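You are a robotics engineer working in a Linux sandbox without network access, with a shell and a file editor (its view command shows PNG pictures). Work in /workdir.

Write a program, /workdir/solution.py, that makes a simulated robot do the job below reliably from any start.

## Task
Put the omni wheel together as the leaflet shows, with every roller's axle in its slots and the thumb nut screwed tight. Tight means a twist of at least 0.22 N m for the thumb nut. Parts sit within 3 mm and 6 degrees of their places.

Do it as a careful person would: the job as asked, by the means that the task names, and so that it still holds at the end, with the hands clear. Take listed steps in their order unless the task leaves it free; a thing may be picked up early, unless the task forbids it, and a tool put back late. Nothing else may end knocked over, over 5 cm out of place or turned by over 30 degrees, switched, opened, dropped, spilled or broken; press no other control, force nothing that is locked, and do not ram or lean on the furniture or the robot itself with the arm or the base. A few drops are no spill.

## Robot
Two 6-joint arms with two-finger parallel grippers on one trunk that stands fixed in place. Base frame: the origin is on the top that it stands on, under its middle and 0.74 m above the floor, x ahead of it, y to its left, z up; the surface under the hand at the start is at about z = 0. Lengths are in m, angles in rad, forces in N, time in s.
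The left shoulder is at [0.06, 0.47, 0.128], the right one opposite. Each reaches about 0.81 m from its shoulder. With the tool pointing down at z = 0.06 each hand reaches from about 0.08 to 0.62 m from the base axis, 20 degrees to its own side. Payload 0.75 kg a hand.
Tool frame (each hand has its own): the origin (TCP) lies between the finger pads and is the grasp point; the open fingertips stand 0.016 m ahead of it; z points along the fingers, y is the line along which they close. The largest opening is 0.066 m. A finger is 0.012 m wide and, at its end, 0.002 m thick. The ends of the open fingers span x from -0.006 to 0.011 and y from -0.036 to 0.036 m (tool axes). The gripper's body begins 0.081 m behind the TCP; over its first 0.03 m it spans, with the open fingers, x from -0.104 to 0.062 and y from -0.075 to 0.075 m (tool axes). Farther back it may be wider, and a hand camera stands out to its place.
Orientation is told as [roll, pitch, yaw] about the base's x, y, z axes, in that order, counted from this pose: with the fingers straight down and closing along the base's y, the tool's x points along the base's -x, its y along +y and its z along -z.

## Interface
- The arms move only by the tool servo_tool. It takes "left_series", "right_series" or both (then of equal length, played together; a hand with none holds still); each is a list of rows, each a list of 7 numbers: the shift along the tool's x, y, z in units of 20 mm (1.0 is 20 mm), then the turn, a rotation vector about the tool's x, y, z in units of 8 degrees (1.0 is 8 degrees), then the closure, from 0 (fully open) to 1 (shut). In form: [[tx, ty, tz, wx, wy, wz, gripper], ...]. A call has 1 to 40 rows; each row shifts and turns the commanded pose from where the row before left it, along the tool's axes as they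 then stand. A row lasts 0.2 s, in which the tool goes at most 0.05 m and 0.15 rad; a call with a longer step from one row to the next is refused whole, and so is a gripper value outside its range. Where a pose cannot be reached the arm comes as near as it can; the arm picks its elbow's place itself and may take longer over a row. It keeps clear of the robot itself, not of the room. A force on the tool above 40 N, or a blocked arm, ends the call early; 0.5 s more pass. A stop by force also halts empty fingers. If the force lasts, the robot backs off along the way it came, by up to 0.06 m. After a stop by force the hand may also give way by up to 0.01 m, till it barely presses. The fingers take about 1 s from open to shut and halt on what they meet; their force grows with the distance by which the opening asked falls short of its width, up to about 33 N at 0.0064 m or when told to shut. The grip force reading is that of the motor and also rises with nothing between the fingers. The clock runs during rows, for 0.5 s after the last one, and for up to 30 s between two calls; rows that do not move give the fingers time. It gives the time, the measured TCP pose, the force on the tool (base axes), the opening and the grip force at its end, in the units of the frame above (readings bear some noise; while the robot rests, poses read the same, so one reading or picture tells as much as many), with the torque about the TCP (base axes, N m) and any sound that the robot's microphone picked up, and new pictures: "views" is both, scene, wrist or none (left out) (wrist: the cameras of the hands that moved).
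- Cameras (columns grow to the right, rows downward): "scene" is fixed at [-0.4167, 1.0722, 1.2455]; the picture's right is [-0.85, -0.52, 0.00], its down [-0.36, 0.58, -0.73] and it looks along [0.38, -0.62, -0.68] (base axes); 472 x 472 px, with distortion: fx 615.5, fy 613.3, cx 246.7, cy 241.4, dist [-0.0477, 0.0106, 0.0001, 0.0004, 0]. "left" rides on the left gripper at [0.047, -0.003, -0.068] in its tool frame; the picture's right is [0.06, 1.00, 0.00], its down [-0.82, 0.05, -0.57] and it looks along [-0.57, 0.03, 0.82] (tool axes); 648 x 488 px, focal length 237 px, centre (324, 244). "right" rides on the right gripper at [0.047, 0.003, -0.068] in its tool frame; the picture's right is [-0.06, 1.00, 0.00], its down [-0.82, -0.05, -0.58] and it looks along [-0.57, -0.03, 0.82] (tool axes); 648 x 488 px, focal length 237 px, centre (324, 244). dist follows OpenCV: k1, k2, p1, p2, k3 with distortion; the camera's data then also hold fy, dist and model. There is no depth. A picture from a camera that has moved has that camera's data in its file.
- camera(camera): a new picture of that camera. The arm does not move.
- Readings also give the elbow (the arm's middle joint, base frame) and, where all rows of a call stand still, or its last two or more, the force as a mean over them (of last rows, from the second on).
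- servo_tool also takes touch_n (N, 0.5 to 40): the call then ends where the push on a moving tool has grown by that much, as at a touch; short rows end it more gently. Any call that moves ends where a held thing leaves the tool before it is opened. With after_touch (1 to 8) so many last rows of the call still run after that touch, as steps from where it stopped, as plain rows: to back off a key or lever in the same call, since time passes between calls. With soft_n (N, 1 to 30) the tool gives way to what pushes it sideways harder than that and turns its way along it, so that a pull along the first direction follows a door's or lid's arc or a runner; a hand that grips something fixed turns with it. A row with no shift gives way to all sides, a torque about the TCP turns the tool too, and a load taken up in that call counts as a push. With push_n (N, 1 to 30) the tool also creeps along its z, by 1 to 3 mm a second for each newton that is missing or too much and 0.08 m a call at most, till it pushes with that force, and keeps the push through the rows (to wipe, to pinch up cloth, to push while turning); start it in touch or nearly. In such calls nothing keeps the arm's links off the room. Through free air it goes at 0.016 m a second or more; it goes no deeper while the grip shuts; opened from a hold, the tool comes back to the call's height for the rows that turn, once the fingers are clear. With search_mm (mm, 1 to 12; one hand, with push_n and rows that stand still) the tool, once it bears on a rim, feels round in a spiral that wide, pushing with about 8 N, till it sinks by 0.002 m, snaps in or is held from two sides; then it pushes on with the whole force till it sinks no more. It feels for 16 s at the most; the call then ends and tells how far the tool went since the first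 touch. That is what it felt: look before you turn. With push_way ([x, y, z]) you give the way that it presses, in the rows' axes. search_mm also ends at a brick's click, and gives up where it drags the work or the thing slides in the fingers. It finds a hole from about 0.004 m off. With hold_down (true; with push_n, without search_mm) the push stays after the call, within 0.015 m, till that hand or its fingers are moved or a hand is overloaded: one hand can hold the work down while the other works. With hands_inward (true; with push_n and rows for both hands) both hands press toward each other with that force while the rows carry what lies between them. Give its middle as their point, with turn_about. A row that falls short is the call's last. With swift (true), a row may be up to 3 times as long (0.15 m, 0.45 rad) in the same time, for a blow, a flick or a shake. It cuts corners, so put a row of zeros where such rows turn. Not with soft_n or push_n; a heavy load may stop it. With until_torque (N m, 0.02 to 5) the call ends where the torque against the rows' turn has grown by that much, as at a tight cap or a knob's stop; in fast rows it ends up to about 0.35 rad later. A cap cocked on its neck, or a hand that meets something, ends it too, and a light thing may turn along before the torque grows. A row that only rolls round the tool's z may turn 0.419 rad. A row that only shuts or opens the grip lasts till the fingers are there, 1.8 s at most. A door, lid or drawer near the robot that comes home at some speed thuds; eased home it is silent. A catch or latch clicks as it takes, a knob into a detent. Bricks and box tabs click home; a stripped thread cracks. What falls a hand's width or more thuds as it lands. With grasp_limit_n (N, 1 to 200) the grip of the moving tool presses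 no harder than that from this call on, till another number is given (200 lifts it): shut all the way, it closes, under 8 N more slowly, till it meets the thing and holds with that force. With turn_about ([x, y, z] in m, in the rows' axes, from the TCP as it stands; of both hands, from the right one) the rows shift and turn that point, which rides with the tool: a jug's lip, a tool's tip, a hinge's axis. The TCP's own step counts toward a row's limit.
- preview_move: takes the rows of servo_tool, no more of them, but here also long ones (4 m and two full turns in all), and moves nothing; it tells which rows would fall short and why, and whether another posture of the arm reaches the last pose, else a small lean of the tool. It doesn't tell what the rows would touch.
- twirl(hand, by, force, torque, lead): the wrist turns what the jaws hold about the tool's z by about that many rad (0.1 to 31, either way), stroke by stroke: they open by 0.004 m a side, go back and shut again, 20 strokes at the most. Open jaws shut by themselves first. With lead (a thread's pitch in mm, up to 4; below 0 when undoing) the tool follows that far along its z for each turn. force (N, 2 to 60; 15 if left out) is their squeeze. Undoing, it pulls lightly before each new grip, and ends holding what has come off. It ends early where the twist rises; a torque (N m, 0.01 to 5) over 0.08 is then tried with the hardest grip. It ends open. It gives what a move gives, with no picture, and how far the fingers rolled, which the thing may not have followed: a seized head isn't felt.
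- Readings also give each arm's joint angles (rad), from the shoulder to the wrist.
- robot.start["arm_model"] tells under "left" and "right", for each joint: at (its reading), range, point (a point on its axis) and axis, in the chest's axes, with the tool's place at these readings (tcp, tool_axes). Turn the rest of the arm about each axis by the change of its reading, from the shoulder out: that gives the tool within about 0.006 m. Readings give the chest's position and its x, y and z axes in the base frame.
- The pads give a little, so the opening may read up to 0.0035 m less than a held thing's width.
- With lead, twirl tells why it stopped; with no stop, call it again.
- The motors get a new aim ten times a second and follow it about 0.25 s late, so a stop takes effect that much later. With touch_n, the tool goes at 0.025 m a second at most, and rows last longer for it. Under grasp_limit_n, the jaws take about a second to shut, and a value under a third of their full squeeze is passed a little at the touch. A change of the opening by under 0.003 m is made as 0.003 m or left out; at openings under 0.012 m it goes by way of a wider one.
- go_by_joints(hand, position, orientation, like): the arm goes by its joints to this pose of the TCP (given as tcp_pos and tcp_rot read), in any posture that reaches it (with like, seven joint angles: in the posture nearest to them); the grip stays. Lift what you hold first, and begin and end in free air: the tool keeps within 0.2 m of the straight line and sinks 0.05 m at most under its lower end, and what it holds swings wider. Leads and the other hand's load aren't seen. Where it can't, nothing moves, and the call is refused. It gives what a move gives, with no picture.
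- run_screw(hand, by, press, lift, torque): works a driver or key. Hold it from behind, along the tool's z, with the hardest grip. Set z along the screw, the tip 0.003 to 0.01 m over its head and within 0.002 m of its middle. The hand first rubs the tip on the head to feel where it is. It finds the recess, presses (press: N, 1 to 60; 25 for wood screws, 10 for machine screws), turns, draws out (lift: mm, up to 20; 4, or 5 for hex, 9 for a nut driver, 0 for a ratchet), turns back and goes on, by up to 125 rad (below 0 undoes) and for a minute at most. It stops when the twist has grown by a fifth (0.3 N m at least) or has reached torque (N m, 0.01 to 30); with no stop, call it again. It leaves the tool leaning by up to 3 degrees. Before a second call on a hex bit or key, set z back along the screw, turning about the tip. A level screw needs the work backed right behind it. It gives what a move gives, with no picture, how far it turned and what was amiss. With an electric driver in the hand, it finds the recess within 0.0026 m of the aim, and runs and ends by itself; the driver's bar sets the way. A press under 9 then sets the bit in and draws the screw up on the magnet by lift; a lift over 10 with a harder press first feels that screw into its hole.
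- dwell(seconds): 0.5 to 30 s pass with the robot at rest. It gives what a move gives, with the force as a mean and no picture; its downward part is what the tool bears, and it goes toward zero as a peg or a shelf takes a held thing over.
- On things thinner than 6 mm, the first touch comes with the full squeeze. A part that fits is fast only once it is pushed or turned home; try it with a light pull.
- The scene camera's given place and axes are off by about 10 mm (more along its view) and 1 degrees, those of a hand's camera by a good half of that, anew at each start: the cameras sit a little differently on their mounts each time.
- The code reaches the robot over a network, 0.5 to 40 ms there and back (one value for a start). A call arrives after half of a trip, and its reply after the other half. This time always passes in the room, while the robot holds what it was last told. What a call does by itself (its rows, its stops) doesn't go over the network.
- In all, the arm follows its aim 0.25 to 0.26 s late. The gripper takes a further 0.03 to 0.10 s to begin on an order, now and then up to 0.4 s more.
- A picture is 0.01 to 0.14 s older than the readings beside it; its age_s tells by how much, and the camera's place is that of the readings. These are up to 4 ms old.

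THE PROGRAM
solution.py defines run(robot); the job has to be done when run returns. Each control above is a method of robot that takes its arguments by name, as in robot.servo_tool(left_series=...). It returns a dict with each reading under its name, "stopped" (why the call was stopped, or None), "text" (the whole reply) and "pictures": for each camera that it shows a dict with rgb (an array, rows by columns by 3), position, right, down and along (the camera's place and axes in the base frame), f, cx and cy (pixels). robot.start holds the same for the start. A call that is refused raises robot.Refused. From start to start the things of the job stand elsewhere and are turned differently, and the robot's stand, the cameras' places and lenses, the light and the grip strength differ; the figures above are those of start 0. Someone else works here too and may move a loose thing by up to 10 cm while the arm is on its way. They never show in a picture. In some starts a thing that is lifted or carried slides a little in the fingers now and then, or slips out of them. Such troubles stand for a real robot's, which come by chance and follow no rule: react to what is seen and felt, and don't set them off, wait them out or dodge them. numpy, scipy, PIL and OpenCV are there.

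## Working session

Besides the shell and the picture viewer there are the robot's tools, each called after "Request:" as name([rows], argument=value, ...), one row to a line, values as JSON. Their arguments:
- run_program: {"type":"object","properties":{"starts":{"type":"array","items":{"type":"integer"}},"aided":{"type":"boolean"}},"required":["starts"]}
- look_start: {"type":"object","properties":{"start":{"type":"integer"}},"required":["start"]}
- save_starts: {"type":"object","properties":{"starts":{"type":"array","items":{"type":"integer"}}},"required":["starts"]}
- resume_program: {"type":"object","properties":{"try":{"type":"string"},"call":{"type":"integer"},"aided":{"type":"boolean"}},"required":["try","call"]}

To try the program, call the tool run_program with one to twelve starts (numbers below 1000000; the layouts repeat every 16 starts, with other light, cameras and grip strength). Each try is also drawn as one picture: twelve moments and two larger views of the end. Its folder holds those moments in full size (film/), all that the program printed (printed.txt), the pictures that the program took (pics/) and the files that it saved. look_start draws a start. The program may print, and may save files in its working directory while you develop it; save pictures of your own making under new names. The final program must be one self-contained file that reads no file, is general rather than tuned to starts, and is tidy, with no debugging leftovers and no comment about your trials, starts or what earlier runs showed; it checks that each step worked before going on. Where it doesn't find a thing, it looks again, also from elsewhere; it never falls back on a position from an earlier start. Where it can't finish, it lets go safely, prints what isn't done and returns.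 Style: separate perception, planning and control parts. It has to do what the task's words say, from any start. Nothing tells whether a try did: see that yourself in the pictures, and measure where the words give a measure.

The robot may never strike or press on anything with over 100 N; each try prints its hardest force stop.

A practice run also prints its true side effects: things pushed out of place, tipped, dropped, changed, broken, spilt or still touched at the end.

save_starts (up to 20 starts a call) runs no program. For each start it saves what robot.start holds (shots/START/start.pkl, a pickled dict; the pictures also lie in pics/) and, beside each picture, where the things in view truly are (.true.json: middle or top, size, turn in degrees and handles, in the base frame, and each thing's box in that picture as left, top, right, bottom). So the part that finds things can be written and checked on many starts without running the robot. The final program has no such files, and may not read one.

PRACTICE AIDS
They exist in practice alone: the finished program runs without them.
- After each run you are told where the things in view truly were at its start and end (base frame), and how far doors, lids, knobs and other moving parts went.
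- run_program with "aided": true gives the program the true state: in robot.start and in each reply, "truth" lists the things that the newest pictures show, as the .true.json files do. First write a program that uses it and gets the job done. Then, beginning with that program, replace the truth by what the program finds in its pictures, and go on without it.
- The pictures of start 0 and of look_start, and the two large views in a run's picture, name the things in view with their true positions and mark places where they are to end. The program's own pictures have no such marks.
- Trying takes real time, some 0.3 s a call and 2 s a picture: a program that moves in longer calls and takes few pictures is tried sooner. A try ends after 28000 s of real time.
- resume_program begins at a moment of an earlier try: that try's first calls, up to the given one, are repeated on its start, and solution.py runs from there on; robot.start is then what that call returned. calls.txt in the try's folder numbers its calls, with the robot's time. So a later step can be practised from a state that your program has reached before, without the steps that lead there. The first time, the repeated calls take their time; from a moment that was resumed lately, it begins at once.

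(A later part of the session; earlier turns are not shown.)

```bash
cd /workdir; ls; wc -l src/*.py tools/*.py; cat tools/build.sh; cat tools/p_nut.py; cat tools/p_main.py; cat tools/dev.py
```

```text
__pycache__
pics
runs
shots
solution.py
src
start0
tools
view
   152 src/a_geometry.py
   202 src/b_parts.py
   338 src/c_perception.py
   366 src/d_world.py
   284 src/e_planning.py
   151 src/f_control.py
   573 src/g_task.py
   141 tools/ba.py
    39 tools/base.py
    28 tools/base2.py
    30 tools/c2.py
    30 tools/calib_test.py
    59 tools/dev.py
     8 tools/errs.py
    64 tools/fit_finger.py
    16 tools/fit_hub.py
    30 tools/fit_rest.py
    33 tools/fit_roller.py
    24 tools/fric.py
    21 tools/fric2.py
    21 tools/fric3.py
    35 tools/harvest.py
    33 tools/kin.py
    10 tools/mkstate.py
    15 tools/mont.py
    12 tools/o.py
    14 tools/ov.py
     1 tools/p_main.py
     6 tools/p_nut.py
    14 tools/p_x.py
    16 tools/plot.py
    17 tools/probe_core.py
    30 tools/probe_fric.py
    19 tools/probe_stair.py
    18 tools/probe_survey.py
    14 tools/replay.py
    10 tools/t_brace.py
    35 tools/t_cover.py
    22 tools/t_detect.py
    62 tools/t_plan.py
     7 tools/t_plan2.py
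    21 tools/t_prop.py
    20 tools/t_roller.py
    17 tools/t_survey.py
    10 tools/t_tint.py
  3068 total
#!/bin/bash
cd /workdir; cat src/[a-g]_*.py tools/dev.py "$@" > solution.py; python3 -m py_compile solution.py
MOST_SETBACKS=1
def run(robot):
    def body(robot):
        job=restore(robot,'/workdir/runs/015_start15/state_372.pkl')
        job.advance(); job.advance(); job.withdraw(); print(job.world.left_to_do())
    dev(robot,body)
def run(robot): dev(robot,real_run)


import pickle, time, traceback
np.set_printoptions(precision=1, suppress=True, linewidth=200)
class Recorder:
    def __init__(s, robot):
        s._r = robot; s.start = robot.start; s.Refused = robot.Refused; s.log = [('start', {}, s._slim(robot.start), 0)]; s.t0=time.time(); s.now=0
    def _slim(s, r):
        r = dict(r); r['pictures'] = {k: {a: b for a, b in v.items() if a != 'rgb'} for k, v in r.get('pictures', {}).items()}; return r
    def __getattr__(s, name):
        f = getattr(s._r, name)
        def call(**kw):
            r = f(**kw); s.now=r.get('time_s',s.now); s.log.append((name, {k: (v if 'series' not in k else len(v)) for k, v in kw.items()}, s._slim(r), time.time()-s.t0)); return r
        return call
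    def save(s): pickle.dump(s.log, open('log.pkl', 'wb'))
REC=None; NOTES=open('notes.txt','w')
def fmt(x):
    if isinstance(x,Fit): return '%.2f/%d'%(x.support,x.count)
    if isinstance(x,np.ndarray) and x.shape==(6,): return '%sdeg %s'%(x[:3]/DEG,x[3:])
    if isinstance(x,float): return '%.2f'%x
    return str(x)
def note(*a):
    line='%d %.0fs '%(len(REC.log)-1,REC.now)+' '.join(fmt(x) for x in a); NOTES.write(line+'\n'); NOTES.flush()
    if a[0]=='END': print(line[:200])
WATCH=False
def watch(job,hand,tag,site,pocket):
    off=(inverse(site)@hand.held)[:3,3]
    if not WATCH: return note(tag,off)
    w=job.world; v=hand.look(); held=w.sight_load(v,hand.load); cam=inverse(v.pose)
    guess=cam@site@inverse(seat(w.top,pocket)); cover=[(SHAPES['roller'],inverse(v.eye.mount)@hand.load.pose)]+w.wheel_parts(w.hub_under(guess),but=w.top)
    f=v.fit(SHAPES[w.top],v.search(SHAPES[w.top],[guess],v.shifts_around(guess,4,4),cover),FLAT,cover); s=v.pose@f.pose@seat(w.top,pocket)
    if held is None: return note(tag,off,'load lost')
    r=site_of(hand.tool@held); r=r if r[:3,0]@s[:3,0]>0 else r@turn(2,np.pi)
    note(tag,off,'seen',twist_between(s,r),'hub moved',twist_between(site,s)[[2,3,4,5]]*[57.3,1,1,1],'slip',twist_between(hand.load.pose,held)[[0,1,3,4,5]]*[57.3,57.3,1,1,1],f)
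def dev(robot, body):
    global REC
    REC=Recorder(robot)
    try: body(REC)
    except Exception: print(traceback.format_exc()[-900:])
    finally: note('END','real %.0f'%(time.time()-REC.t0)); REC.save()
def snapshot(job):
    w=job.world
    return dict(world={k:v for k,v in vars(w).items() if k not in('calibration','due')},cal={k:v for k,v in vars(w.calibration).items() if k!='eyes'},
        hands={s:dict(eye=vars(h.eye),load=h.load and (h.load.name,h.load.pose,h.load.setbacks),parked=h.parked,arm={k:v for k,v in vars(h.arm).items() if k not in('robot','reply')}) for s,h in job.hands.items()})
def snap(job): pickle.dump(snapshot(job),open('state_%d.pkl'%(len(REC.log)-1),'wb'))
def restore(robot,path):
    d=pickle.load(open(path,'rb')); job=Assembly.__new__(Assembly); job.robot=robot; job.hands={}; job.setbacks=0
    for s,h in d['hands'].items():
        H=job.hands[s]=Hand.__new__(Hand); H.side=s; H.eye=Eye.__new__(Eye); vars(H.eye).update(h['eye']); H.load=h['load'] and Load(*h['load']); H.parked=h['parked']
        H.arm=Arm.__new__(Arm); vars(H.arm).update(h['arm']); H.arm.robot=robot; H.arm.read(robot.start)
    job.eyes={s:h.eye for s,h in job.hands.items()}; job.world=World(list(job.eyes.values())); vars(job.world).update(d['world']); vars(job.world.calibration).update(d['cal'])
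    return job
def brief(r,side):
    L=r['text'].split('\n'); keep=[l for l in L if not l.startswith(('left_','right_','chest','time_s')) and 'joints allow' not in l]
    return 'F',np.array(r[side+'_ft_force']),'T',r[side+'_ft_torque'],'roll',r[side+'_joint angles'][6],'w',r[side+'_gripper_width'],r['stopped'],' '.join(keep)[:300]
def tr(r): return [(t['name'][:5],t['centre'],t['yaw'],t['tilt']) for t in r.get('truth',[]) if t['name'] in('thumb nut','wheel hub')]
_advance=Assembly.advance
def advance(s): snap(s); REC.save(); return _advance(s)
Assembly.advance=advance; real_run=run
```

```bash
cd /workdir; cat src/g_task.py
```

```text
class Hand:
    """An arm with its camera and what it holds, driven in terms of the fingers' true pose."""

    def __init__(self, robot, side):
        self.side, self.arm = side, Arm(robot, side)
        self.eye = Eye(self.arm, robot.start["pictures"][side])
        self.load = None
        self.parked = False
        self.arm.anchor()

    @property
    def tool(self):
        return self.eye.tool(self.arm.joints)

    @property
    def held(self):
        return self.tool @ self.load.pose

    def look(self, past_load=False):
        picture = self.arm.picture()
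        blocked = [carry(self.load.pose, OUTLINES[self.load.name])] if past_load and self.load else []
        return View(picture, self.arm.joints, self.arm.opening, self.eye, blocked)

    def follow(self, path, speed):
        if path is None:
            raise Setback(f"the {self.side} arm has no way there")
        self.parked = False
        stop = self.arm.follow(path, speed)
        if stop:
            raise Setback(f"the {self.side} arm was stopped: {stop}")

    def settle(self, tool, axes, tolerances, tries=8):
        """Brings the fingers to a pose, within a tolerance along each of the given axes."""
        gauge = (axes[:3, :3].T @ tool[:3, :3]) / np.array(tolerances, float)[:, None]
        return self.arm.settle(self.eye.joints(tool), gauge, tries)

    def coaxial(self, tool):
        """The finger pose near the given one in which the wrist rolls about the given one's z axis."""
        return tool @ twisted(self.eye.errors[9:] * [1, 1, 0, 1, 0, 0])

    def holds(self, name):
        return WIDTHS[name][0] - 5 < self.arm.opening < WIDTHS[name][1] + 1.5


# ======================================================================================
# The job
# ======================================================================================

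WIDTHS = {"roller": (27, 28), "hub": (15.5, 16), "blue": (30, 30), "black": (42, 42), "nut": (32.8, 34)}
PITCH, THREAD_START = 1.25, 7.5    # of the stud, and how far above its place the nut takes the thread
LIGHT_PUSH, STEADYING_FORCE = 3.0, 12.0      # N
ENOUGH_TWIST, AIMED_TWIST = 0.27, 0.33       # N m; the task asks for 0.22
SEAT_STIFFNESS = 0.7                         # N m for each radian of the nut on its seat
SAFE_LEVEL = 120.0                 # a hand up here, with a roller in it, clears all that stands on the table
MOST_SETBACKS = 12
REST = (280, 440, 280, 6, 0)       # x, y, z, pitch and yaw (degrees) of the left hand; the right one mirrors it
LOOKOUTS = (((320, 150, 245, 30, 50), (260, 225, 245, 30, 15), (260, 235, 260, 20, -40), REST),
            ((380, 205, 255, -20, 0), (185, 335, 230, 30, 50), (345, 270, 230, 35, 95), REST))


def lookout(side, x, y, z, pitch, yaw):
    sign = 1 if side == "left" else -1
    return shift(x, sign * y, z) @ turn(2, sign * yaw * DEG) @ turn(1, pitch * DEG) @ TOOL_DOWN


class Assembly:
    def __init__(self, robot):
        self.robot = robot
        self.hands = {side: Hand(robot, side) for side in SIDES}
        self.eyes = {side: hand.eye for side, hand in self.hands.items()}
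        self.world = World(list(self.eyes.values()))
        self.setbacks = 0

    @property
    def planner(self):
        return Planner(self.world, self.eyes)

    # ---- moving

    def route_to(self, hand, tool):
        if self.world.leaflet is None:
            path = np.linspace(hand.arm.joints, hand.eye.joints(tool), 12)
        else:
            path = self.planner.route(hand.side, hand.arm.joints, tool, hand.arm.opening, hand.load)
        hand.follow(path, 160.0)

    def park(self, hand):
        if not hand.parked:
            self.route_to(hand, lookout(hand.side, *REST))
            hand.parked = True

    def other(self, hand):
        return next(other for other in self.hands.values() if other is not hand)

    def travel(self, hand, tool):
        self.park(self.other(hand))
        self.route_to(hand, tool)

    def slide(self, hand, *tools, speed=50.0):
        hand.follow(self.planner.line(hand.side, [hand.tool, *tools]), speed)

    # ---- looking

    def look_round(self, lookouts):
        views = []
        for hand in sorted(self.hands.values(), key=lambda hand: abs(hand.tool[1, 3])):
            if not hand.load:
                hand.arm.grip(FULL_OPENING)
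            own = []
            for place in lookouts:
                self.route_to(hand, lookout(hand.side, *place))
                own.append(hand.look(past_load=True))
            hand.parked = True
            if self.world.leaflet is None:
                hand.eye.mount, hand.eye.table_tint = find_mount(own), find_table_tint(own)
            views += own
        return views

    def survey(self):
        """Looks for everything, and again from elsewhere if something is missing."""
        world, views = self.world, []
        in_hand = [hand.load.name for hand in self.hands.values() if hand.load]
        for lookouts in LOOKOUTS:
            views += self.look_round(lookouts)
            missing = world.survey(views, in_hand)
            note("survey", missing, world.doubted)
            if not missing:
                break
        if world.due() == "nut" and "nut" in missing:
            world.stack.append("nut")       # it may have dropped onto the stud; a close look will tell

    def sight(self, hand, name, pose):
        """Where a picture shows a part that should have this pose on the table."""
        world, view = self.world, hand.look()
        if name == "roller":
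            believed = site_of(pose)
            seen = world.sight_roller(view, believed, world.wheel_parts(world.wheel))
        elif name == "nut":
            believed = pose
            seen = world.sight_nut(view, pose)
        else:
            star = world.top if name == "hub" else name
            believed = world.pose(star)
            seen = world.sight_star(view, star, stray=12.0)
        if seen is None:
            raise Setback(f"the {name} is not where it was")
        return seen @ inverse(believed) @ pose

    def check_load(self, hand, view):
        pose = self.world.sight_load(view, hand.load) if hand.holds(hand.load.name) else None
        if pose is None:
            raise Setback(f"the {hand.load.name} is not properly in the hand")
        hand.load.pose = pose

    def sight_wheel(self, hand, view, stray=8.0):
        pose = self.world.sight_star(view, self.world.top, hand.load, stray)
        if pose is None:
            raise Setback("the wheel is not where it was")
        return pose

    # ---- taking and leaving

    def pick(self, way):
        hand, name = self.hands[way.side], way.name
        in_pocket = name == "roller" and apart(way.source, self.world.wheel) < RIM
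        hand.arm.closure = 1 - (WIDTHS[name][1] + 9 if in_pocket else OPENINGS[name]) / FULL_OPENING
        self.travel(hand, way.source @ way.grip @ shift(z=-32))
        source = self.sight(hand, name, way.source)
        goal = hand.coaxial(source @ way.grip) if name == "nut" else source @ way.grip
        self.slide(hand, goal @ shift(z=-16), goal, speed=35.0)
        hand.settle(goal, goal, (1.0, 0.8, 1.0), tries=5)
        note("pick", name, twist_between(goal, hand.tool))
        if np.linalg.norm(twist_between(goal, hand.tool)[3:]) > 3:
            raise Setback(f"the fingers do not get down to the {name}")
        hand.arm.grip(0.0)
        if not hand.holds(name):
            raise Setback(f"the fingers have missed the {name}")
        held = inverse(hand.tool) @ source
        hand.load = Load(name, shift(y=-held[1, 3]) @ held if name == "roller" else held)
        self.world.take(name, source)
        self.slide(hand, shift(z=min(HEADROOM[name], 40)) @ hand.tool)
        return hand

    def release(self, hand, back=30.0):
        """Opens the fingers a little and draws them back."""
        name = hand.load.name
        hand.arm.play(hand.arm.eased()[None])
        hand.arm.grip(WIDTHS[name][1] + 9)
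        hand.load = None
        self.slide(hand, hand.tool @ shift(z=-back), speed=40.0)

    def put_down(self, hand, pose):
        name = hand.load.name
        self.travel(hand, shift(z=25) @ pose @ inverse(hand.load.pose))
        if name != "hub" and (seen := self.world.sight_load(hand.look(), hand.load)) is not None:
            hand.load.pose = seen
        goal = pose @ inverse(hand.load.pose)
        self.slide(hand, shift(z=-1) @ goal, speed=30.0)
        hand.settle(shift(z=-1) @ goal, pose, (5, 5, 1.5), tries=3)
        lying = shift(*(hand.held[:2, 3] - pose[:2, 3])) @ pose
        self.release(hand)
        self.world.lay(name, lying)
        self.sight(hand, name, lying)

    # ---- rollers

    def check_pocket(self, hand, pocket):
        """Finds out from close by whether a pocket's roller is seated, lies loose on the wheel, or is not there."""
        world, top, view = self.world, self.world.top, hand.look()
        star = self.sight_wheel(hand, view)
        site, cover = star @ seat(top, pocket), world.wheel_parts(world.hub_under(star), but=(top, pocket))
        seen = world.sight_roller(view, site, cover, stray=8.0, swings=(0, -6, 6, -15, 15))
        miss = None if seen is None else inverse(site) @ seen
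        note("seated", None if seen is None else twist_between(site, seen))
        world.doubted.discard(pocket)
        if miss is None or miss[2, 3] > 1.2 or abs(miss[1, 3]) > 2.5 or np.abs(miss[1:3, 0]).max() > 5 * DEG:
            world.filled[top].discard(pocket)
            if seen is None:
                raise Setback("a roller is not in its pocket")
            world.rollers.append(seen)

    def inspect(self, pocket):
        site = self.world.pose(self.world.top) @ seat(self.world.top, pocket)
        ends = self.planner.ends("roller", site, True)
        side = min(SIDES, key=lambda side: ends[side][1].min())
        poses, cost, _ = ends[side]
        grip, manner = np.unravel_index(cost.argmin(), cost.shape)
        self.travel(self.hands[side], poses[manner] @ GRIPS["roller"][0][grip] @ shift(z=-45))
        self.check_pocket(self.hands[side], pocket)

    def seat_roller(self, hand, pocket, target):
        """Dips the roller's one end into the pocket, moves that end up to the wall, then lowers the other."""
        world, top = self.world, self.world.top
        site = world.pose(top) @ seat(top, pocket)
        manner = inverse(site) @ target

        def tool(along, up, dip):
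            return site @ shift(along, 0, up) @ turn(1, -dip * DEG) @ manner @ inverse(hand.load.pose)

        def offset():
            return (inverse(site) @ hand.held)[:3, 3]

        high = tool(0, SAFE_LEVEL - tool(0, 0, 8)[2, 3], 8)
        if joint_slack(hand.eye.joints(high)) > 0:
            self.travel(hand, high)
            site = self.sight_wheel(hand, hand.look(), stray=12.0) @ seat(top, pocket)
        self.travel(hand, tool(0, 27, 8))
        for _ in range(4):
            view = hand.look()
            self.check_load(hand, view)
            site = self.sight_wheel(hand, view) @ seat(top, pocket)
            world.touched(top)
            self.slide(hand, tool(0, 21, 8), tool(0, 13, 8), speed=20.0)
            note("A0", offset())
            hand.settle(tool(0, 13, 8), site, (0.8, 0.6, 0.7))
            watch(self, hand, "A", site, pocket)
            self.slide(hand, tool(-2.0, 13, 8), speed=10.0)
            note("B0", offset())
            hand.settle(tool(-2.0, 13, 8), site, (0.7, 0.7, 1.0), tries=4)
            watch(self, hand, "B", site, pocket)
            self.slide(hand, tool(-1.5, 9, 6.5), tool(-0.6, 5, 2), tool(-0.3, -0.5, 0), speed=12.0)
            note("D0", offset())
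            hand.settle(tool(-0.3, -0.5, 0), site, (3, 3, 1.5), tries=3)
            watch(self, hand, "D", site, pocket)
            if offset()[2] < 2.5:
                break
            self.slide(hand, tool(0, 25, 8), speed=25.0)
        else:
            raise Setback("a roller does not go into its pocket")
        world.filled[top].add(pocket)
        world.doubted.add(pocket)
        self.release(hand, back=40.0)
        self.check_pocket(hand, pocket)

    # ---- plates

    def mount_plate(self, hand, target):
        world, name = self.world, hand.load.name
        manner = inverse(world.wheel) @ target
        clear = STUD_TOP + 12 - target[2, 3]

        def tool(up, spin=0.0):
            return shift(z=up) @ world.wheel @ manner @ turn(2, spin * DEG) @ inverse(hand.load.pose)

        def offset():
            return twist_between(world.wheel @ manner, hand.held)

        beside = [tool(clear) @ shift(y=y) for y in (-160, 160)]
        self.travel(hand, min(beside, key=lambda pose: self.planner.strain(hand.side, pose[None], "nut", pose)[0]))
        view = hand.look()
        self.check_load(hand, view)
        self.sight_wheel(hand, view)
        self.travel(hand, tool(clear))
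        self.check_load(hand, hand.look())
        entry = POST_TOP + 2 - target[2, 3] - (BLACK_TOP if name == "black" else 0)
        for up, tolerances in ((clear - 8, (1, 1, 3)), (entry, (0.7, 0.7, 2)), (13.5, (1.5, 1.5, 1.5)), (-0.5, (3, 3, 1.5))):
            self.slide(hand, tool(up), speed=15.0)
            note("plate0", up, offset())
            hand.settle(tool(up), target, tolerances, tries=5)
            note("plate", up, offset())
            if offset()[5] > up + 3:
                break
        self.check_load(hand, hand.look())
        note("plate end", offset())
        for spin in (1.5, -1.5, 3, -3):
            if not 2.5 < offset()[5] < 14:
                break
            self.slide(hand, tool(offset()[5] - 4, spin), speed=3.0)
            self.slide(hand, tool(-0.5, spin), speed=10.0)
            note("wiggle", spin, offset())
        if offset()[5] > 2.5:
            self.slide(hand, shift(z=clear - offset()[5]) @ hand.tool, speed=20.0)
            world.touched(world.top)
            if hand.load.setbacks:
                world.doubted |= world.filled[world.top]
            raise Setback(f"the {name} plate does not go down")
        world.add_plate(name)
        self.release(hand, back=50.0)
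        note("mounted", twist_between(world.pose(name), self.sight_wheel(hand, hand.look())))

    # ---- the nut

    def start_nut(self, hand, target):
        """Sets the nut on the stud and gives it its first stroke."""
        world = self.world
        manner = inverse(world.wheel) @ target
        manner = manner @ turn(2, hand.eye.joints(target @ inverse(hand.load.pose))[5] + STROKE / 2)

        def tool(up):
            return shift(z=up) @ wheel @ manner @ inverse(hand.load.pose)

        wheel, over = world.wheel, STUD_TOP - POST_TOP + 2
        self.travel(hand, tool(over + 6))
        view = hand.look()
        self.check_load(hand, view)
        wheel = world.hub_under(self.sight_wheel(hand, view))
        note("nut in hand", hand.load.pose[:3, 3], slant(hand.held) / DEG)
        self.slide(hand, tool(over), speed=10.0)
        hand.settle(tool(over), wheel, (0.5, 0.5, 1))
        note("over", (inverse(wheel @ manner) @ hand.held)[:3, 3])
        self.slide(hand, tool(THREAD_START + 1), speed=8.0)
        note("down", (inverse(wheel @ manner) @ hand.held)[:3, 3])
        world.touched(world.top)
        hand.arm.roll(STROKE, 0.2, push_n=LIGHT_PUSH)
        note("stroke", (inverse(wheel @ manner) @ hand.held)[:3, 3], *brief(hand.arm.reply, hand.side))
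        self.leave_nut(hand)
        hand.load = None
        world.stack.append("nut")

    def leave_nut(self, hand):
        hand.arm.anchor()
        hand.arm.grip(OPENINGS["nut"])
        self.world.touched(self.world.top)

    def sight_started_nut(self, hand):
        """The pose of the nut on the stud, and its gap from the black plate."""
        world, view = self.world, hand.look()
        wheel = world.hub_under(self.sight_wheel(hand, view))
        seen = world.sight_started_nut(view, wheel)
        if seen is None:
            world.stack.remove("nut")
            raise Setback("the nut is not on the stud")
        note("gap", seen[2, 3], heading(seen[:, 0]) / DEG, heading(wheel[:, 0]) / DEG, tr(hand.arm.reply))
        return wheel @ ON_HUB["nut"] @ shift(z=seen[2, 3]) @ turn(2, heading(seen[:, 0])), seen[2, 3]

    def grasp_nut(self, hand, nut, roll):
        """Grips the nut on the stud by its flats, with about the given wrist roll."""
        tools = like_poses("nut", nut, True)[0] @ GRIPS["nut"][0][0]
        tool = hand.coaxial(tools[np.abs(hand.eye.joints(tools)[:, 5] - roll).argmin()])
        if hand.tool[2, 3] > tool[2, 3] + 12:
            self.travel(hand, shift(z=10) @ tool)
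        hand.arm.roll(hand.eye.joints(tool)[5] - hand.arm.joints[5])
        self.slide(hand, tool, speed=20.0)
        hand.settle(tool, tool, (0.6, 0.9, 0.9), tries=5)
        note("at nut", twist_between(tool, hand.tool))
        hand.arm.grip(0.0)
        if not hand.holds("nut"):
            raise Setback("the fingers have missed the nut")

    def run_nut_down(self, hand):
        """Turns the nut in long strokes until it is about to meet the black plate. Returns its pose."""
        for _ in range(14):
            nut, gap = self.sight_started_nut(hand)
            if gap < 0.45:
                return nut
            angle = min(STROKE, (gap - 0.1) / PITCH * 2 * np.pi)
            self.grasp_nut(hand, nut, -angle / 2)
            before = hand.tool
            hand.arm.roll(angle, push_n=LIGHT_PUSH)
            note("stroke", hand.tool[:3, 3] - before[:3, 3], *brief(hand.arm.reply, hand.side))
            self.leave_nut(hand)
        raise Setback("the nut does not run down")

    def steady_wheel(self, hand, tool):
        """Presses the shut fingers on the black plate."""
        world = self.world
        manner = inverse(world.wheel) @ tool
        hand.arm.closure = 1.0
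        self.route_to(hand, brace_approach(tool))
        seen = world.sight_star(hand.look(), world.top, stray=12.0)
        if seen is not None and abs(heading((inverse(tool @ inverse(manner)) @ world.hub_under(seen))[:, 0])) < 8 * DEG:
            tool = world.hub_under(seen) @ manner
        self.slide(hand, shift(z=8) @ tool, shift(z=2) @ tool, speed=20.0)
        note("brace at", (hand.tool @ shift(z=16) - tool @ shift(z=16))[:3, 3])
        hand.arm.press(STEADYING_FORCE, -hand.tool[2, :3])
        note("braced", (hand.tool @ shift(z=16) - tool @ shift(z=16))[:3, 3], *brief(hand.arm.reply, hand.side))

    def twist_nut(self, hand, friction):
        """One short stroke, in steps that shrink as the twist grows. Returns the greatest twist that held."""
        turned, twist, most = 0.0, 0.0, 0.0
        while turned < SHORT_STROKE - 1e-6 and most < AIMED_TWIST and twist > most - 0.12:
            step = min(np.clip(0.6 * (AIMED_TWIST - twist) / SEAT_STIFFNESS, 2 * DEG, 12 * DEG), SHORT_STROKE - turned)
            step = step if turned else 4 * DEG
            twist = hand.arm.roll(step, 3 * DEG) - friction
            if twist > ENOUGH_TWIST:
                twist = (twist + hand.arm.roll(0.2 * DEG) - friction + hand.arm.roll(0.2 * DEG) - friction) / 3
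            turned, most = turned + step, max(most, twist)
            note("twist", turned / DEG, twist, hand.arm.opening, [t[2] for t in tr(hand.arm.reply)], brief(hand.arm.reply, hand.side)[-1])
        return most

    def tighten(self):
        """Runs the nut down, then tightens it while the other hand keeps the wheel from turning."""
        world = self.world
        hand = next((hand for hand in self.hands.values() if apart(hand.tool, world.wheel) < 20), None)
        if hand is None:
            hand = self.hands[self.planner.turner()]
            hand.arm.closure = 1 - OPENINGS["nut"] / FULL_OPENING
            tools = like_poses("nut", world.wheel @ ON_HUB["nut"], True)[0] @ GRIPS["nut"][0][0]
            self.travel(hand, shift(z=30) @ tools[np.abs(hand.eye.joints(tools)[:, 5]).argmin()])
        nut, helper = self.run_nut_down(hand), self.other(hand)
        plan = self.planner.brace(helper.side, hand.side)
        if plan is None:
            raise Setback("no hand can steady the wheel")
        brace, roll = plan
        friction = np.mean([hand.arm.roll(step * DEG) for step in (-10, 4, 1, 1, 1, 1, 1)][1:])
        note("friction", friction)
        self.grasp_nut(hand, nut, roll)
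        try:
            self.steady_wheel(helper, brace)
            for _ in range(6):
                self.leave_nut(hand)
                self.grasp_nut(hand, self.sight_started_nut(hand)[0], roll)
                if (twist := self.twist_nut(hand, friction)) >= AIMED_TWIST:
                    break
        finally:
            self.leave_nut(hand)
            helper.arm.anchor()
            self.slide(helper, shift(z=10) @ helper.tool, brace_approach(helper.tool))
            self.park(helper)
        if twist < ENOUGH_TWIST or self.sight_started_nut(hand)[1] > 1.0:
            raise Setback("the nut does not get tight")
        world.tight = True

    # ---- the order of work

    def next_transfer(self, name):
        """The next transfer, and whether it takes its part onto the wheel."""
        planner, world = self.planner, self.world
        if name == "roller":
            busy = [hand.side for hand in self.hands.values() if not hand.parked]
            shares = [(pocket, way) for star, pocket, way in planner.roller_shares() if star == world.top]
            pocket, way = min(shares, key=lambda share: share[1].cost + (share[1].side not in busy))
            source, target = site_of(way.source), world.pose(world.top) @ seat(world.top, pocket)
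        else:
            way, source, target = planner.fitting(name), world.pose(name), world.wheel @ ON_HUB[name]
        if way.cost < HOPELESS:
            return way, True
        way = planner.relay(name, source, target) or planner.better_stand(1.0)
        if way is None:
            raise Setback(f"no arm can bring the {name} to the wheel")
        return way, False

    def deliver(self, hand, planned):
        world, planner, name = self.world, self.planner, hand.load.name
        if name == "roller":
            places = {k: world.pose(world.top) @ seat(world.top, k) for k in set(range(5)) - world.filled[world.top]}
        else:
            places = {None: world.wheel @ ON_HUB[name]}
        ends = {key: planner.destination(hand.side, hand.arm.joints, hand.load, place, True) for key, place in places.items()}
        key = min(ends, key=lambda key: ends[key][1] + 3 * (apart(places[key], planned) > 20))
        target, cost = ends[key]
        if cost >= HOPELESS:
            self.set_aside(hand)
        elif name == "roller":
            self.seat_roller(hand, key, target)
        elif name == "nut":
            self.start_nut(hand, target)
        else:
            self.mount_plate(hand, target)

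    def set_aside(self, hand):
        planner = self.planner
        ends = [planner.destination(hand.side, hand.arm.joints, hand.load, spot) for spot in planner.free_spots(hand.load.name)]
        self.put_down(hand, min(ends, key=lambda end: end[1])[0])

    def advance(self):
        """Does the next step of the job."""
        world, name = self.world, self.world.due()
        for hand in self.hands.values():
            if hand.load:
                if hand.load.name == name and hand.load.setbacks < 2 and world.knows(world.top) and not world.doubted:
                    return self.deliver(hand, hand.held)
                return self.set_aside(hand)
        if not world.knows(world.top):
            raise Setback("the wheel is not to be seen")
        if world.doubted:
            return self.inspect(min(world.doubted))
        if name is None:
            return self.tighten()
        if not world.knows(name):
            raise Setback(f"the next part ({name}) is not to be seen")
        way, onto_wheel = self.next_transfer(name)
        note("next", way.name, way.side, way.cost, onto_wheel)
        hand = self.pick(way)
        return self.deliver(hand, way.target) if onto_wheel else self.put_down(hand, way.target)

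    def stand_hub_well(self):
        """Moves the bare hub if the arms work much better at another place."""
        world = self.world
        if world.knows("hub") and not world.filled["hub"] and not any(hand.load for hand in self.hands.values()):
            if way := self.planner.better_stand(5.0):
                note("stand", way.side, way.cost, way.source[:2, 3], way.target[:2, 3])
                self.put_down(self.pick(way), way.target)

    def back_off(self):
        """Frees the hands from whatever they were doing."""
        for hand in self.hands.values():
            if hand.load and not hand.holds(hand.load.name):
                hand.load = None
            if hand.load:
                hand.load.setbacks += 1
            elif hand.arm.closure > 0.9:
                hand.arm.grip(min(hand.arm.opening + 10, FULL_OPENING))
            if hand.tool[2, 3] < SAFE_LEVEL:
                path = self.planner.line(hand.side, [hand.tool, hand.tool @ shift(z=-30)])
                hand.follow(self.planner.rise(hand.side, hand.arm.joints, SAFE_LEVEL) if path is None else path, 50.0)

    def work(self):
        """Works until the wheel is done or too much has gone wrong; after each setback it looks round anew."""
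        surveyed = False
        while not self.world.tight and self.setbacks <= MOST_SETBACKS:
            try:
                if not surveyed:
                    self.back_off()
                    self.survey()
                    surveyed = True
                    self.stand_hub_well()
                self.advance()
            except Setback as setback:
                note("SETBACK", setback)
                print(f"Setback: {setback}")
                self.setbacks, surveyed = self.setbacks + 1, False

    def withdraw(self):
        """Puts down what the hands hold and takes them out of the way."""
        steps = [self.back_off] + [partial(self.set_aside, hand) for hand in self.hands.values() if hand.load]
        for step in steps + [partial(self.park, hand) for hand in self.hands.values()]:
            try:
                step()
            except Setback as setback:
                print(f"While withdrawing: {setback}")


def run(robot):
    job = Assembly(robot)
    try:
        job.work()
    finally:
        job.withdraw()
    left = job.world.left_to_do()
    print(f"Not done: {', '.join(left)}." if left else "The wheel is assembled and its nut is tight.")
```

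```bash
cd /workdir; cat src/a_geometry.py src/b_parts.py
```

```text
"""Assembles the omni wheel: hub, five rollers, blue plate, five rollers, black plate, thumb nut.

Lengths are in millimetres and angles in radians, except where the robot is called.
A pose is a 4x4 matrix; a twist is a rotation vector followed by a shift, in the pose's own axes.
"""
from dataclasses import dataclass, field
from functools import cached_property, partial
from itertools import product

import cv2
import numpy as np
from scipy.optimize import linear_sum_assignment
from scipy.spatial import ConvexHull
from scipy.spatial.transform import Rotation

cv2.setNumThreads(1)
DEG = np.pi / 180
UP = np.array([0.0, 0.0, 1.0])
SIDES = ("left", "right")


class Setback(Exception):
    """A step did not work; it may be tried again."""


# ======================================================================================
# Geometry
# ======================================================================================

def turn(axis, angle):
    """Poses that turn about coordinate axis 0, 1 or 2; the angle may be an array."""
    angle = np.asarray(angle, float)
    out = np.tile(np.eye(4), angle.shape + (1, 1))
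    i, j = (axis + 1) % 3, (axis + 2) % 3
    out[..., i, i] = out[..., j, j] = np.cos(angle)
    out[..., j, i] = np.sin(angle)
    out[..., i, j] = -np.sin(angle)
    return out


def shift(x=0.0, y=0.0, z=0.0):
    out = np.eye(4)
    out[:3, 3] = x, y, z
    return out


def pose_of(axes, place):
    out = shift(*place)
    out[:3, :3] = axes
    return out


def inverse(pose):
    return np.linalg.inv(pose)


def carry(pose, points):
    """Points (n x 3) taken through one pose or a stack of poses."""
    return np.asarray(points, float) @ np.swapaxes(pose[..., :3, :3], -1, -2) + pose[..., None, :3, 3]


def twisted(twist):
    return pose_of(Rotation.from_rotvec(twist[:3]).as_matrix(), twist[3:])


def twist_between(start, end):
    step = inverse(start) @ end
    return np.concatenate([Rotation.from_matrix(step[..., :3, :3]).as_rotvec(), step[..., :3, 3]], -1)


def unit(vectors):
    return vectors / (np.linalg.norm(vectors, axis=-1, keepdims=True) + 1e-12)


def wrap(angle, period=2 * np.pi):
    return (angle + period / 2) % period - period / 2


def heading(vector):
    return np.arctan2(vector[1], vector[0])


def apart(a, b):
    """Level distance between two poses."""
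    return float(np.linalg.norm(a[:2, 3] - b[:2, 3]))


def slant(pose):
    """Angle between a pose's z axis and the vertical."""
    return float(np.arccos(np.clip(pose[2, 2], -1, 1)))


# ======================================================================================
# Arm kinematics; joints are waist, shoulder, elbow, forearm roll, wrist pitch, wrist roll
# ======================================================================================

UPPER_ARM = (59.55, 0.0, 300.0)
FOREARM = 300.0
HAND = 199.7
JOINT_LOW = np.array([-2.9, -1.7, 0.3, -2.9, 0.35, -2.85])
JOINT_HIGH = np.array([2.9, 1.17, 3.0, 2.9, 2.12, 2.85])
TOOL_ON_WRIST = shift(HAND) @ turn(1, np.pi / 2)
TOOL_DOWN = turn(1, np.pi)


def link_poses(shoulder, joints):
    """Poses of elbow, wrist and tool."""
    q = np.moveaxis(np.asarray(joints, float), -1, 0)
    elbow = shift(*shoulder) @ turn(2, q[0]) @ turn(1, q[1]) @ shift(*UPPER_ARM) @ turn(1, q[2] - np.pi / 2)
    wrist = elbow @ shift(FOREARM)
    return elbow, wrist, wrist @ turn(0, q[3]) @ turn(1, q[4]) @ turn(0, q[5]) @ TOOL_ON_WRIST


def tool_pose(shoulder, joints):
    return link_poses(shoulder, joints)[2]


def joints_for(shoulder, tool):
    """Elbow-up joint angles for one tool pose or a stack; NaN where it is out of reach."""
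    wrist = tool @ inverse(TOOL_ON_WRIST)
    x, y, z = np.moveaxis(wrist[..., :3, 3] - shoulder, -1, 0)
    span, upper = np.sqrt(x * x + y * y + z * z), np.linalg.norm(UPPER_ARM)
    with np.errstate(invalid="ignore"):
        at_shoulder = np.arccos((upper ** 2 + span ** 2 - FOREARM ** 2) / (2 * upper * span))
        at_wrist = np.arccos((FOREARM ** 2 + span ** 2 - upper ** 2) / (2 * FOREARM * span))
    waist, rise = np.arctan2(y, x), np.arcsin(z / span)
    lift = np.arctan2(UPPER_ARM[2], UPPER_ARM[0]) - rise - at_shoulder
    dip = at_wrist - rise
    rest = turn(1, -dip) @ turn(2, -waist) @ wrist
    return np.stack([waist, lift, dip - lift + np.pi / 2,
                     np.arctan2(rest[..., 1, 0], -rest[..., 2, 0]),
                     np.arccos(np.clip(rest[..., 0, 0], -1, 1)),
                     np.arctan2(rest[..., 0, 1], rest[..., 0, 2])], -1)


def joint_slack(joints):
    """Least distance of any joint from its limits; negative beyond them or out of reach."""
    return np.nan_to_num(np.minimum(joints - JOINT_LOW, JOINT_HIGH - joints).min(-1), nan=-1.0)


def gravity_load(joints):
    """The torques (N m) with which the arm's own weight pulls on its joints."""
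    q = np.moveaxis(np.asarray(joints, float), -1, 0)
    dip = q[1] + q[2] - np.pi / 2
    wrist = 0.9 * (np.cos(dip) * np.cos(q[4]) * np.cos(q[3]) - np.sin(dip) * np.sin(q[4]))
    roll = 0.9 * -np.cos(dip) * np.sin(q[4]) * np.sin(q[3])
    hand = 0.9 * (np.cos(dip) * np.cos(q[4]) - np.sin(dip) * np.sin(q[4]) * np.cos(q[3]))
    elbow = hand + 4.0 * np.cos(dip)
    lift = elbow + 6.4 * np.sin(q[1] + np.arctan2(UPPER_ARM[0], UPPER_ARM[2]))
    return np.stack([0 * lift, lift, elbow, roll, wrist, 0 * lift], -1)


# ======================================================================================
# Models of the parts; each has its own axis as z, and a star has a pocket on its x axis
# ======================================================================================

STEP = 72 * DEG                    # from one pocket to the next
RIM, CORE = 64.0, 25.0
SPOKE_HALF, POCKET_HALF = 6.4, 18.6
SLOT_RADIUS, SLOT_HALF, SLOT_END, SLOT_DEPTH = 52.0, 2.83, 25.1, 5.4
BARREL, BARREL_END, BARREL_HALF, FILLET = 14.0, 11.55, 18.0, 1.95
AXLE, AXLE_HALF = 2.4, 24.5
HUB_TOP, POST_RADIUS, POST_TOP, STUD_TOP = 18.25, 7.95, 71.15, 84.1
BLUE_STEP, BLUE_TOP, BLUE_BOSS = 11.2, 29.55, 40.65
BLACK_TOP, BLACK_BOSS = 11.3, 23.4
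BORE = 8.2
NUT_RADIUS, NUT_COLLAR, NUT_TOP = 17.0, 4.0, 14.0
LEAFLET_HALF, LEAFLET_DEPTH, LEAFLET_HEIGHT = 210.0, 193.0, 265.0
HOLDER_SEAT = 21.0                 # height of a roller's axis in its holder
SLOTTED_TOP = {"hub": HUB_TOP, "blue": BLUE_TOP}
HEIGHT = {"hub": HUB_TOP, "blue": BLUE_BOSS, "black": BLACK_BOSS, "nut": NUT_TOP}
ON_HUB = {"hub": np.eye(4), "blue": shift(z=HUB_TOP) @ turn(2, STEP / 2),
          "black": shift(z=HUB_TOP + BLUE_TOP) @ turn(2, STEP / 2), "nut": shift(z=POST_TOP)}
LYING = turn(1, np.pi / 2)         # from a roller's site, whose x is along the axle and whose z is up


def seat(name, pocket):
    """A roller's site in a slotted star's own axes; its y points to the post."""
    return turn(2, pocket * STEP) @ shift(SLOT_RADIUS, 0, SLOTTED_TOP[name] - SLOT_DEPTH + AXLE) @ turn(2, np.pi / 2)


def site_of(roller):
    axle = roller[:3, 2]
    across = unit(np.cross(UP, axle))
    return pose_of(np.c_[axle, across, np.cross(axle, across)], roller[:3, 3])


def stroke(start, end, count):
    """Points and directions along a straight edge, short of its corners."""
    start, end = np.array(start, float), np.array(end, float)
    margin = min(0.25, 0.8 / np.linalg.norm(end - start))
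    share = margin + (1 - 2 * margin) * (np.arange(count) + 0.5) / count
    return np.c_[start + np.outer(share, end - start), np.tile(unit(end - start), (count, 1))]


def ring(radius, z, count, start=0.0, end=2 * np.pi):
    """Points and directions along a level arc."""
    a = start + (end - start) * (np.arange(count) + 0.5) / count
    return np.c_[radius * np.cos(a), radius * np.sin(a), np.full(count, z), -np.sin(a), np.cos(a), 0 * a]


def prism(outline, low, high):
    return np.array([[x, y, z] for x, y in outline for z in (low, high)], float)


def polygon(radius, corners):
    a = np.arange(corners) * 2 * np.pi / corners
    return radius * np.c_[np.cos(a), np.sin(a)]


class Shape:
    """A rigid part: sharp edges, round flanks (rows of z, radius, slope) and convex blocks."""

    orange = False

    def __init__(self, edges, blocks, flanks=()):
        self.edges = np.vstack(edges)
        self.flanks = np.vstack([np.empty((0, 3)), *flanks])
        faces = [np.unique(ConvexHull(block).equations.round(5), axis=0) for block in blocks]
        self.faces = np.vstack(faces)
        self.first_face = np.cumsum([0] + [len(f) for f in faces[:-1]])

    def contour(self, eye):
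        """Edge points and directions, with the outlines of the round flanks as seen from the eye."""
        z, radius, slope = self.flanks.T
        swing = np.arccos(np.clip((radius + slope * (eye[2] - z)) / max(np.hypot(*eye[:2]), 1e-6), -1, 1))
        rows = [self.edges]
        for a in (heading(eye) + swing, heading(eye) - swing):
            c, s = np.cos(a), np.sin(a)
            rows.append(np.c_[radius * c, radius * s, z, slope * c, slope * s, np.ones_like(z)])
        rows = np.vstack(rows)
        return rows[:, :3], rows[:, 3:]

    def hides(self, points, eye, grow):
        """Which points lie behind the part, grown by a margin, as seen from the eye."""
        here = points @ self.faces[:, :3].T + self.faces[:, 3] - grow
        there = self.faces[:, :3] @ eye + self.faces[:, 3] - grow
        with np.errstate(divide="ignore", invalid="ignore"):
            crossing = here / (here - there)
        enter = np.where(here > 0, np.where(there > 0, np.inf, crossing), 0.0)
        leave = np.where((here <= 0) & (there > 0), crossing, 1.0)
        return (np.maximum.reduceat(enter, self.first_face, 1)
                < np.minimum.reduceat(leave, self.first_face, 1)).any(1)


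def flank(radius, low, high, count):
    return np.c_[np.linspace(low, high, count), np.full(count, radius), np.zeros(count)]


def star(low, high, slotted, twist=0.0):
    """Edges and blocks of a five-spoked star."""
    along = np.array([np.cos(STEP / 2), np.sin(STEP / 2)])
    across = np.array([along[1], -along[0]]) * SPOKE_HALF
    root = along * np.sqrt(CORE ** 2 - SPOKE_HALF ** 2) + across
    neck = along * (POCKET_HALF - across[1]) / along[1] + across
    tip = np.array([np.sqrt(RIM ** 2 - POCKET_HALF ** 2), POCKET_HALF])
    half = [stroke([*tip, low], [*tip, high], 3)]
    for z in (low, high):
        half += [ring(CORE, z, 2, 0, heading(root)), stroke([*root, z], [*neck, z], 5),
                 ring(RIM, z, 7, heading(tip) + 0.01, STEP / 2)]
        if slotted and z == high:
            inner, outer = SLOT_RADIUS - SLOT_HALF, SLOT_RADIUS + SLOT_HALF
            path = [neck, (inner, POCKET_HALF), (inner, SLOT_END), (outer, SLOT_END), (outer, POCKET_HALF), tip]
            half += [stroke([*a, z], [*b, z], n) for a, b, n in zip(path, path[1:], (5, 2, 2, 2, 3))]
        else:
            half.append(stroke([*neck, z], [*tip, z], 8))
    half = np.vstack(half)
    sector = np.vstack([half, half * [1, -1, 1, 1, -1, 1]])
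    side = np.array([neck, tip, ring(RIM, 0, 1, heading(tip), STEP / 2)[0, :2], along * RIM])
    head = np.vstack([side, 2 * np.outer(side @ along, along) - side])
    stem = [across, -across, neck, neck - 2 * across]
    edges, blocks = [], [prism(polygon(CORE, 15), low, high)]
    for k in range(5):
        spin = turn(2, twist + k * STEP)
        edges.append(np.c_[carry(spin, sector[:, :3]), carry(spin, sector[:, 3:])])
        blocks += [carry(spin, prism(outline, low, high)) for outline in (head, stem)]
    return edges, blocks


def hub_shape():
    edges, blocks = star(0, HUB_TOP, True)
    edges += [ring(POST_RADIUS, HUB_TOP, 14), ring(5.46, POST_TOP, 10), ring(3.0, STUD_TOP, 8)]
    blocks += [prism(polygon(POST_RADIUS, 12), HUB_TOP, 67.8), prism(polygon(3.9, 8), 67.8, 82.5)]
    return Shape(edges, blocks, [flank(POST_RADIUS, HUB_TOP + 3, 65, 14), flank(3.9, 73, 81, 4)])


def bossed(edges, blocks, radius, low, high):
    edges = edges + [ring(radius, low, 24), ring(radius, high, 28), ring(BORE, high, 16)]
    return Shape(edges, blocks + [prism(polygon(radius, 18), low, high)], [flank(radius, low + 2, high - 2, 3)])


def blue_shape():
    lower, upper = star(0, BLUE_STEP, False, STEP / 2), star(BLUE_STEP, BLUE_TOP, True)
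    return bossed(lower[0] + upper[0], lower[1] + upper[1], 15.0, BLUE_TOP, BLUE_BOSS)


class RollerShape(Shape):
    """An orange barrel with rounded rims on an axle; only the barrel's outline is looked for."""

    orange = True

    def __init__(self):
        bulge = (BARREL - BARREL_END) / BARREL_HALF ** 2
        z = np.linspace(-1, 1, 28) * (BARREL_HALF - FILLET)
        flanks = [np.c_[z, BARREL - bulge * z ** 2, -2 * bulge * z]]
        barrel = np.vstack([prism(polygon(BARREL - bulge * h ** 2 - 0.5 * (h > 15), 14), -h, h)
                            for h in (BARREL_HALF - 0.4, 10.0, 3.0)])
        super().__init__([np.empty((0, 6))], [barrel, prism(polygon(AXLE, 6), -AXLE_HALF, AXLE_HALF)], flanks)
        self.rims = np.vstack([ring(BARREL_END - 0.75 * FILLET, end * (BARREL_HALF - FILLET), 36) for end in (-1, 1)])

    def contour(self, eye):
        points, directions = super().contour(eye)
        centres, tangents = self.rims[:, :3], self.rims[:, 3:]
        normals = unit(np.cross(tangents, centres - eye))
        normals *= np.sign(normals[:, 2:] * centres[:, 2:])
        outline = ((normals * unit(centres * [1, 1, 0])).sum(1) > -0.1) & (np.abs(normals[:, 2]) > 0.3)
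        return np.vstack([points, centres + FILLET * normals]), np.vstack([directions, tangents * outline[:, None]])


def nut_shape():
    corners = polygon(NUT_RADIUS, 12)
    edges = [stroke([*corners[k - 1], z], [*corners[k], z], 4) for k in range(12) for z in (NUT_COLLAR, NUT_TOP)]
    edges += [stroke([*c, NUT_COLLAR], [*c, NUT_TOP], 3) for c in corners] + [ring(4.2, NUT_TOP, 14)]
    return Shape(edges, [prism(corners, NUT_COLLAR, NUT_TOP)])


def leaflet_shape():
    """The leaflet stands like a tent; its origin is the middle of its front foot and x points behind it."""
    left, right = ([(0, y, 0), (LEAFLET_DEPTH / 2, y, LEAFLET_HEIGHT), (LEAFLET_DEPTH, y, 0)]
                   for y in (LEAFLET_HALF, -LEAFLET_HALF))
    edges = [stroke(left[0], right[0], 60), stroke(*left[:2], 30), stroke(*right[:2], 30)]
    return Shape(edges, [np.array(left + right)])


SHAPES = {"leaflet": leaflet_shape(), "hub": hub_shape(), "blue": blue_shape(),
          "black": bossed(*star(0, BLACK_TOP, False), 21.0, BLACK_TOP, BLACK_BOSS),
          "roller": RollerShape(), "nut": nut_shape()}

# One finger in the tool's axes, with y counted outward from the inner face of its tip.
FINGER_TIP = 16.0
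FINGER_EDGES = np.vstack([stroke((-2.5, 0, 16), (-24.3, 6.05, -45), 30), stroke((7.6, 0, 16), (-2.5, 0, 16), 6),
                          stroke((7.6, 1.43, 16), (15.7, 19.8, -25), 30)])
FINGER_BLOCKS = (
    np.array([[-2.5, 0, 16], [7.6, 0, 16], [7.6, 1.4, 16], [-2.5, 1.4, 16],
              [-17.2, 4.1, -25], [15.7, 4.1, -25], [15.7, 19.8, -25], [-17.2, 19.8, -25]]),
    np.array([[-17.2, 4.1, -25], [15.7, 4.1, -25], [15.7, 19.8, -25], [-17.2, 19.8, -25],
              [24, 28, -36], [24, 5, -36], [26, 36, -55], [-32, 36, -66], [-32, 8, -66], [26, 8, -55]]))


def on_both_fingers(points, opening):
    moved = np.asarray(points, float) + [0, opening / 2, 0]
    return moved, moved * [1, -1, 1]
```

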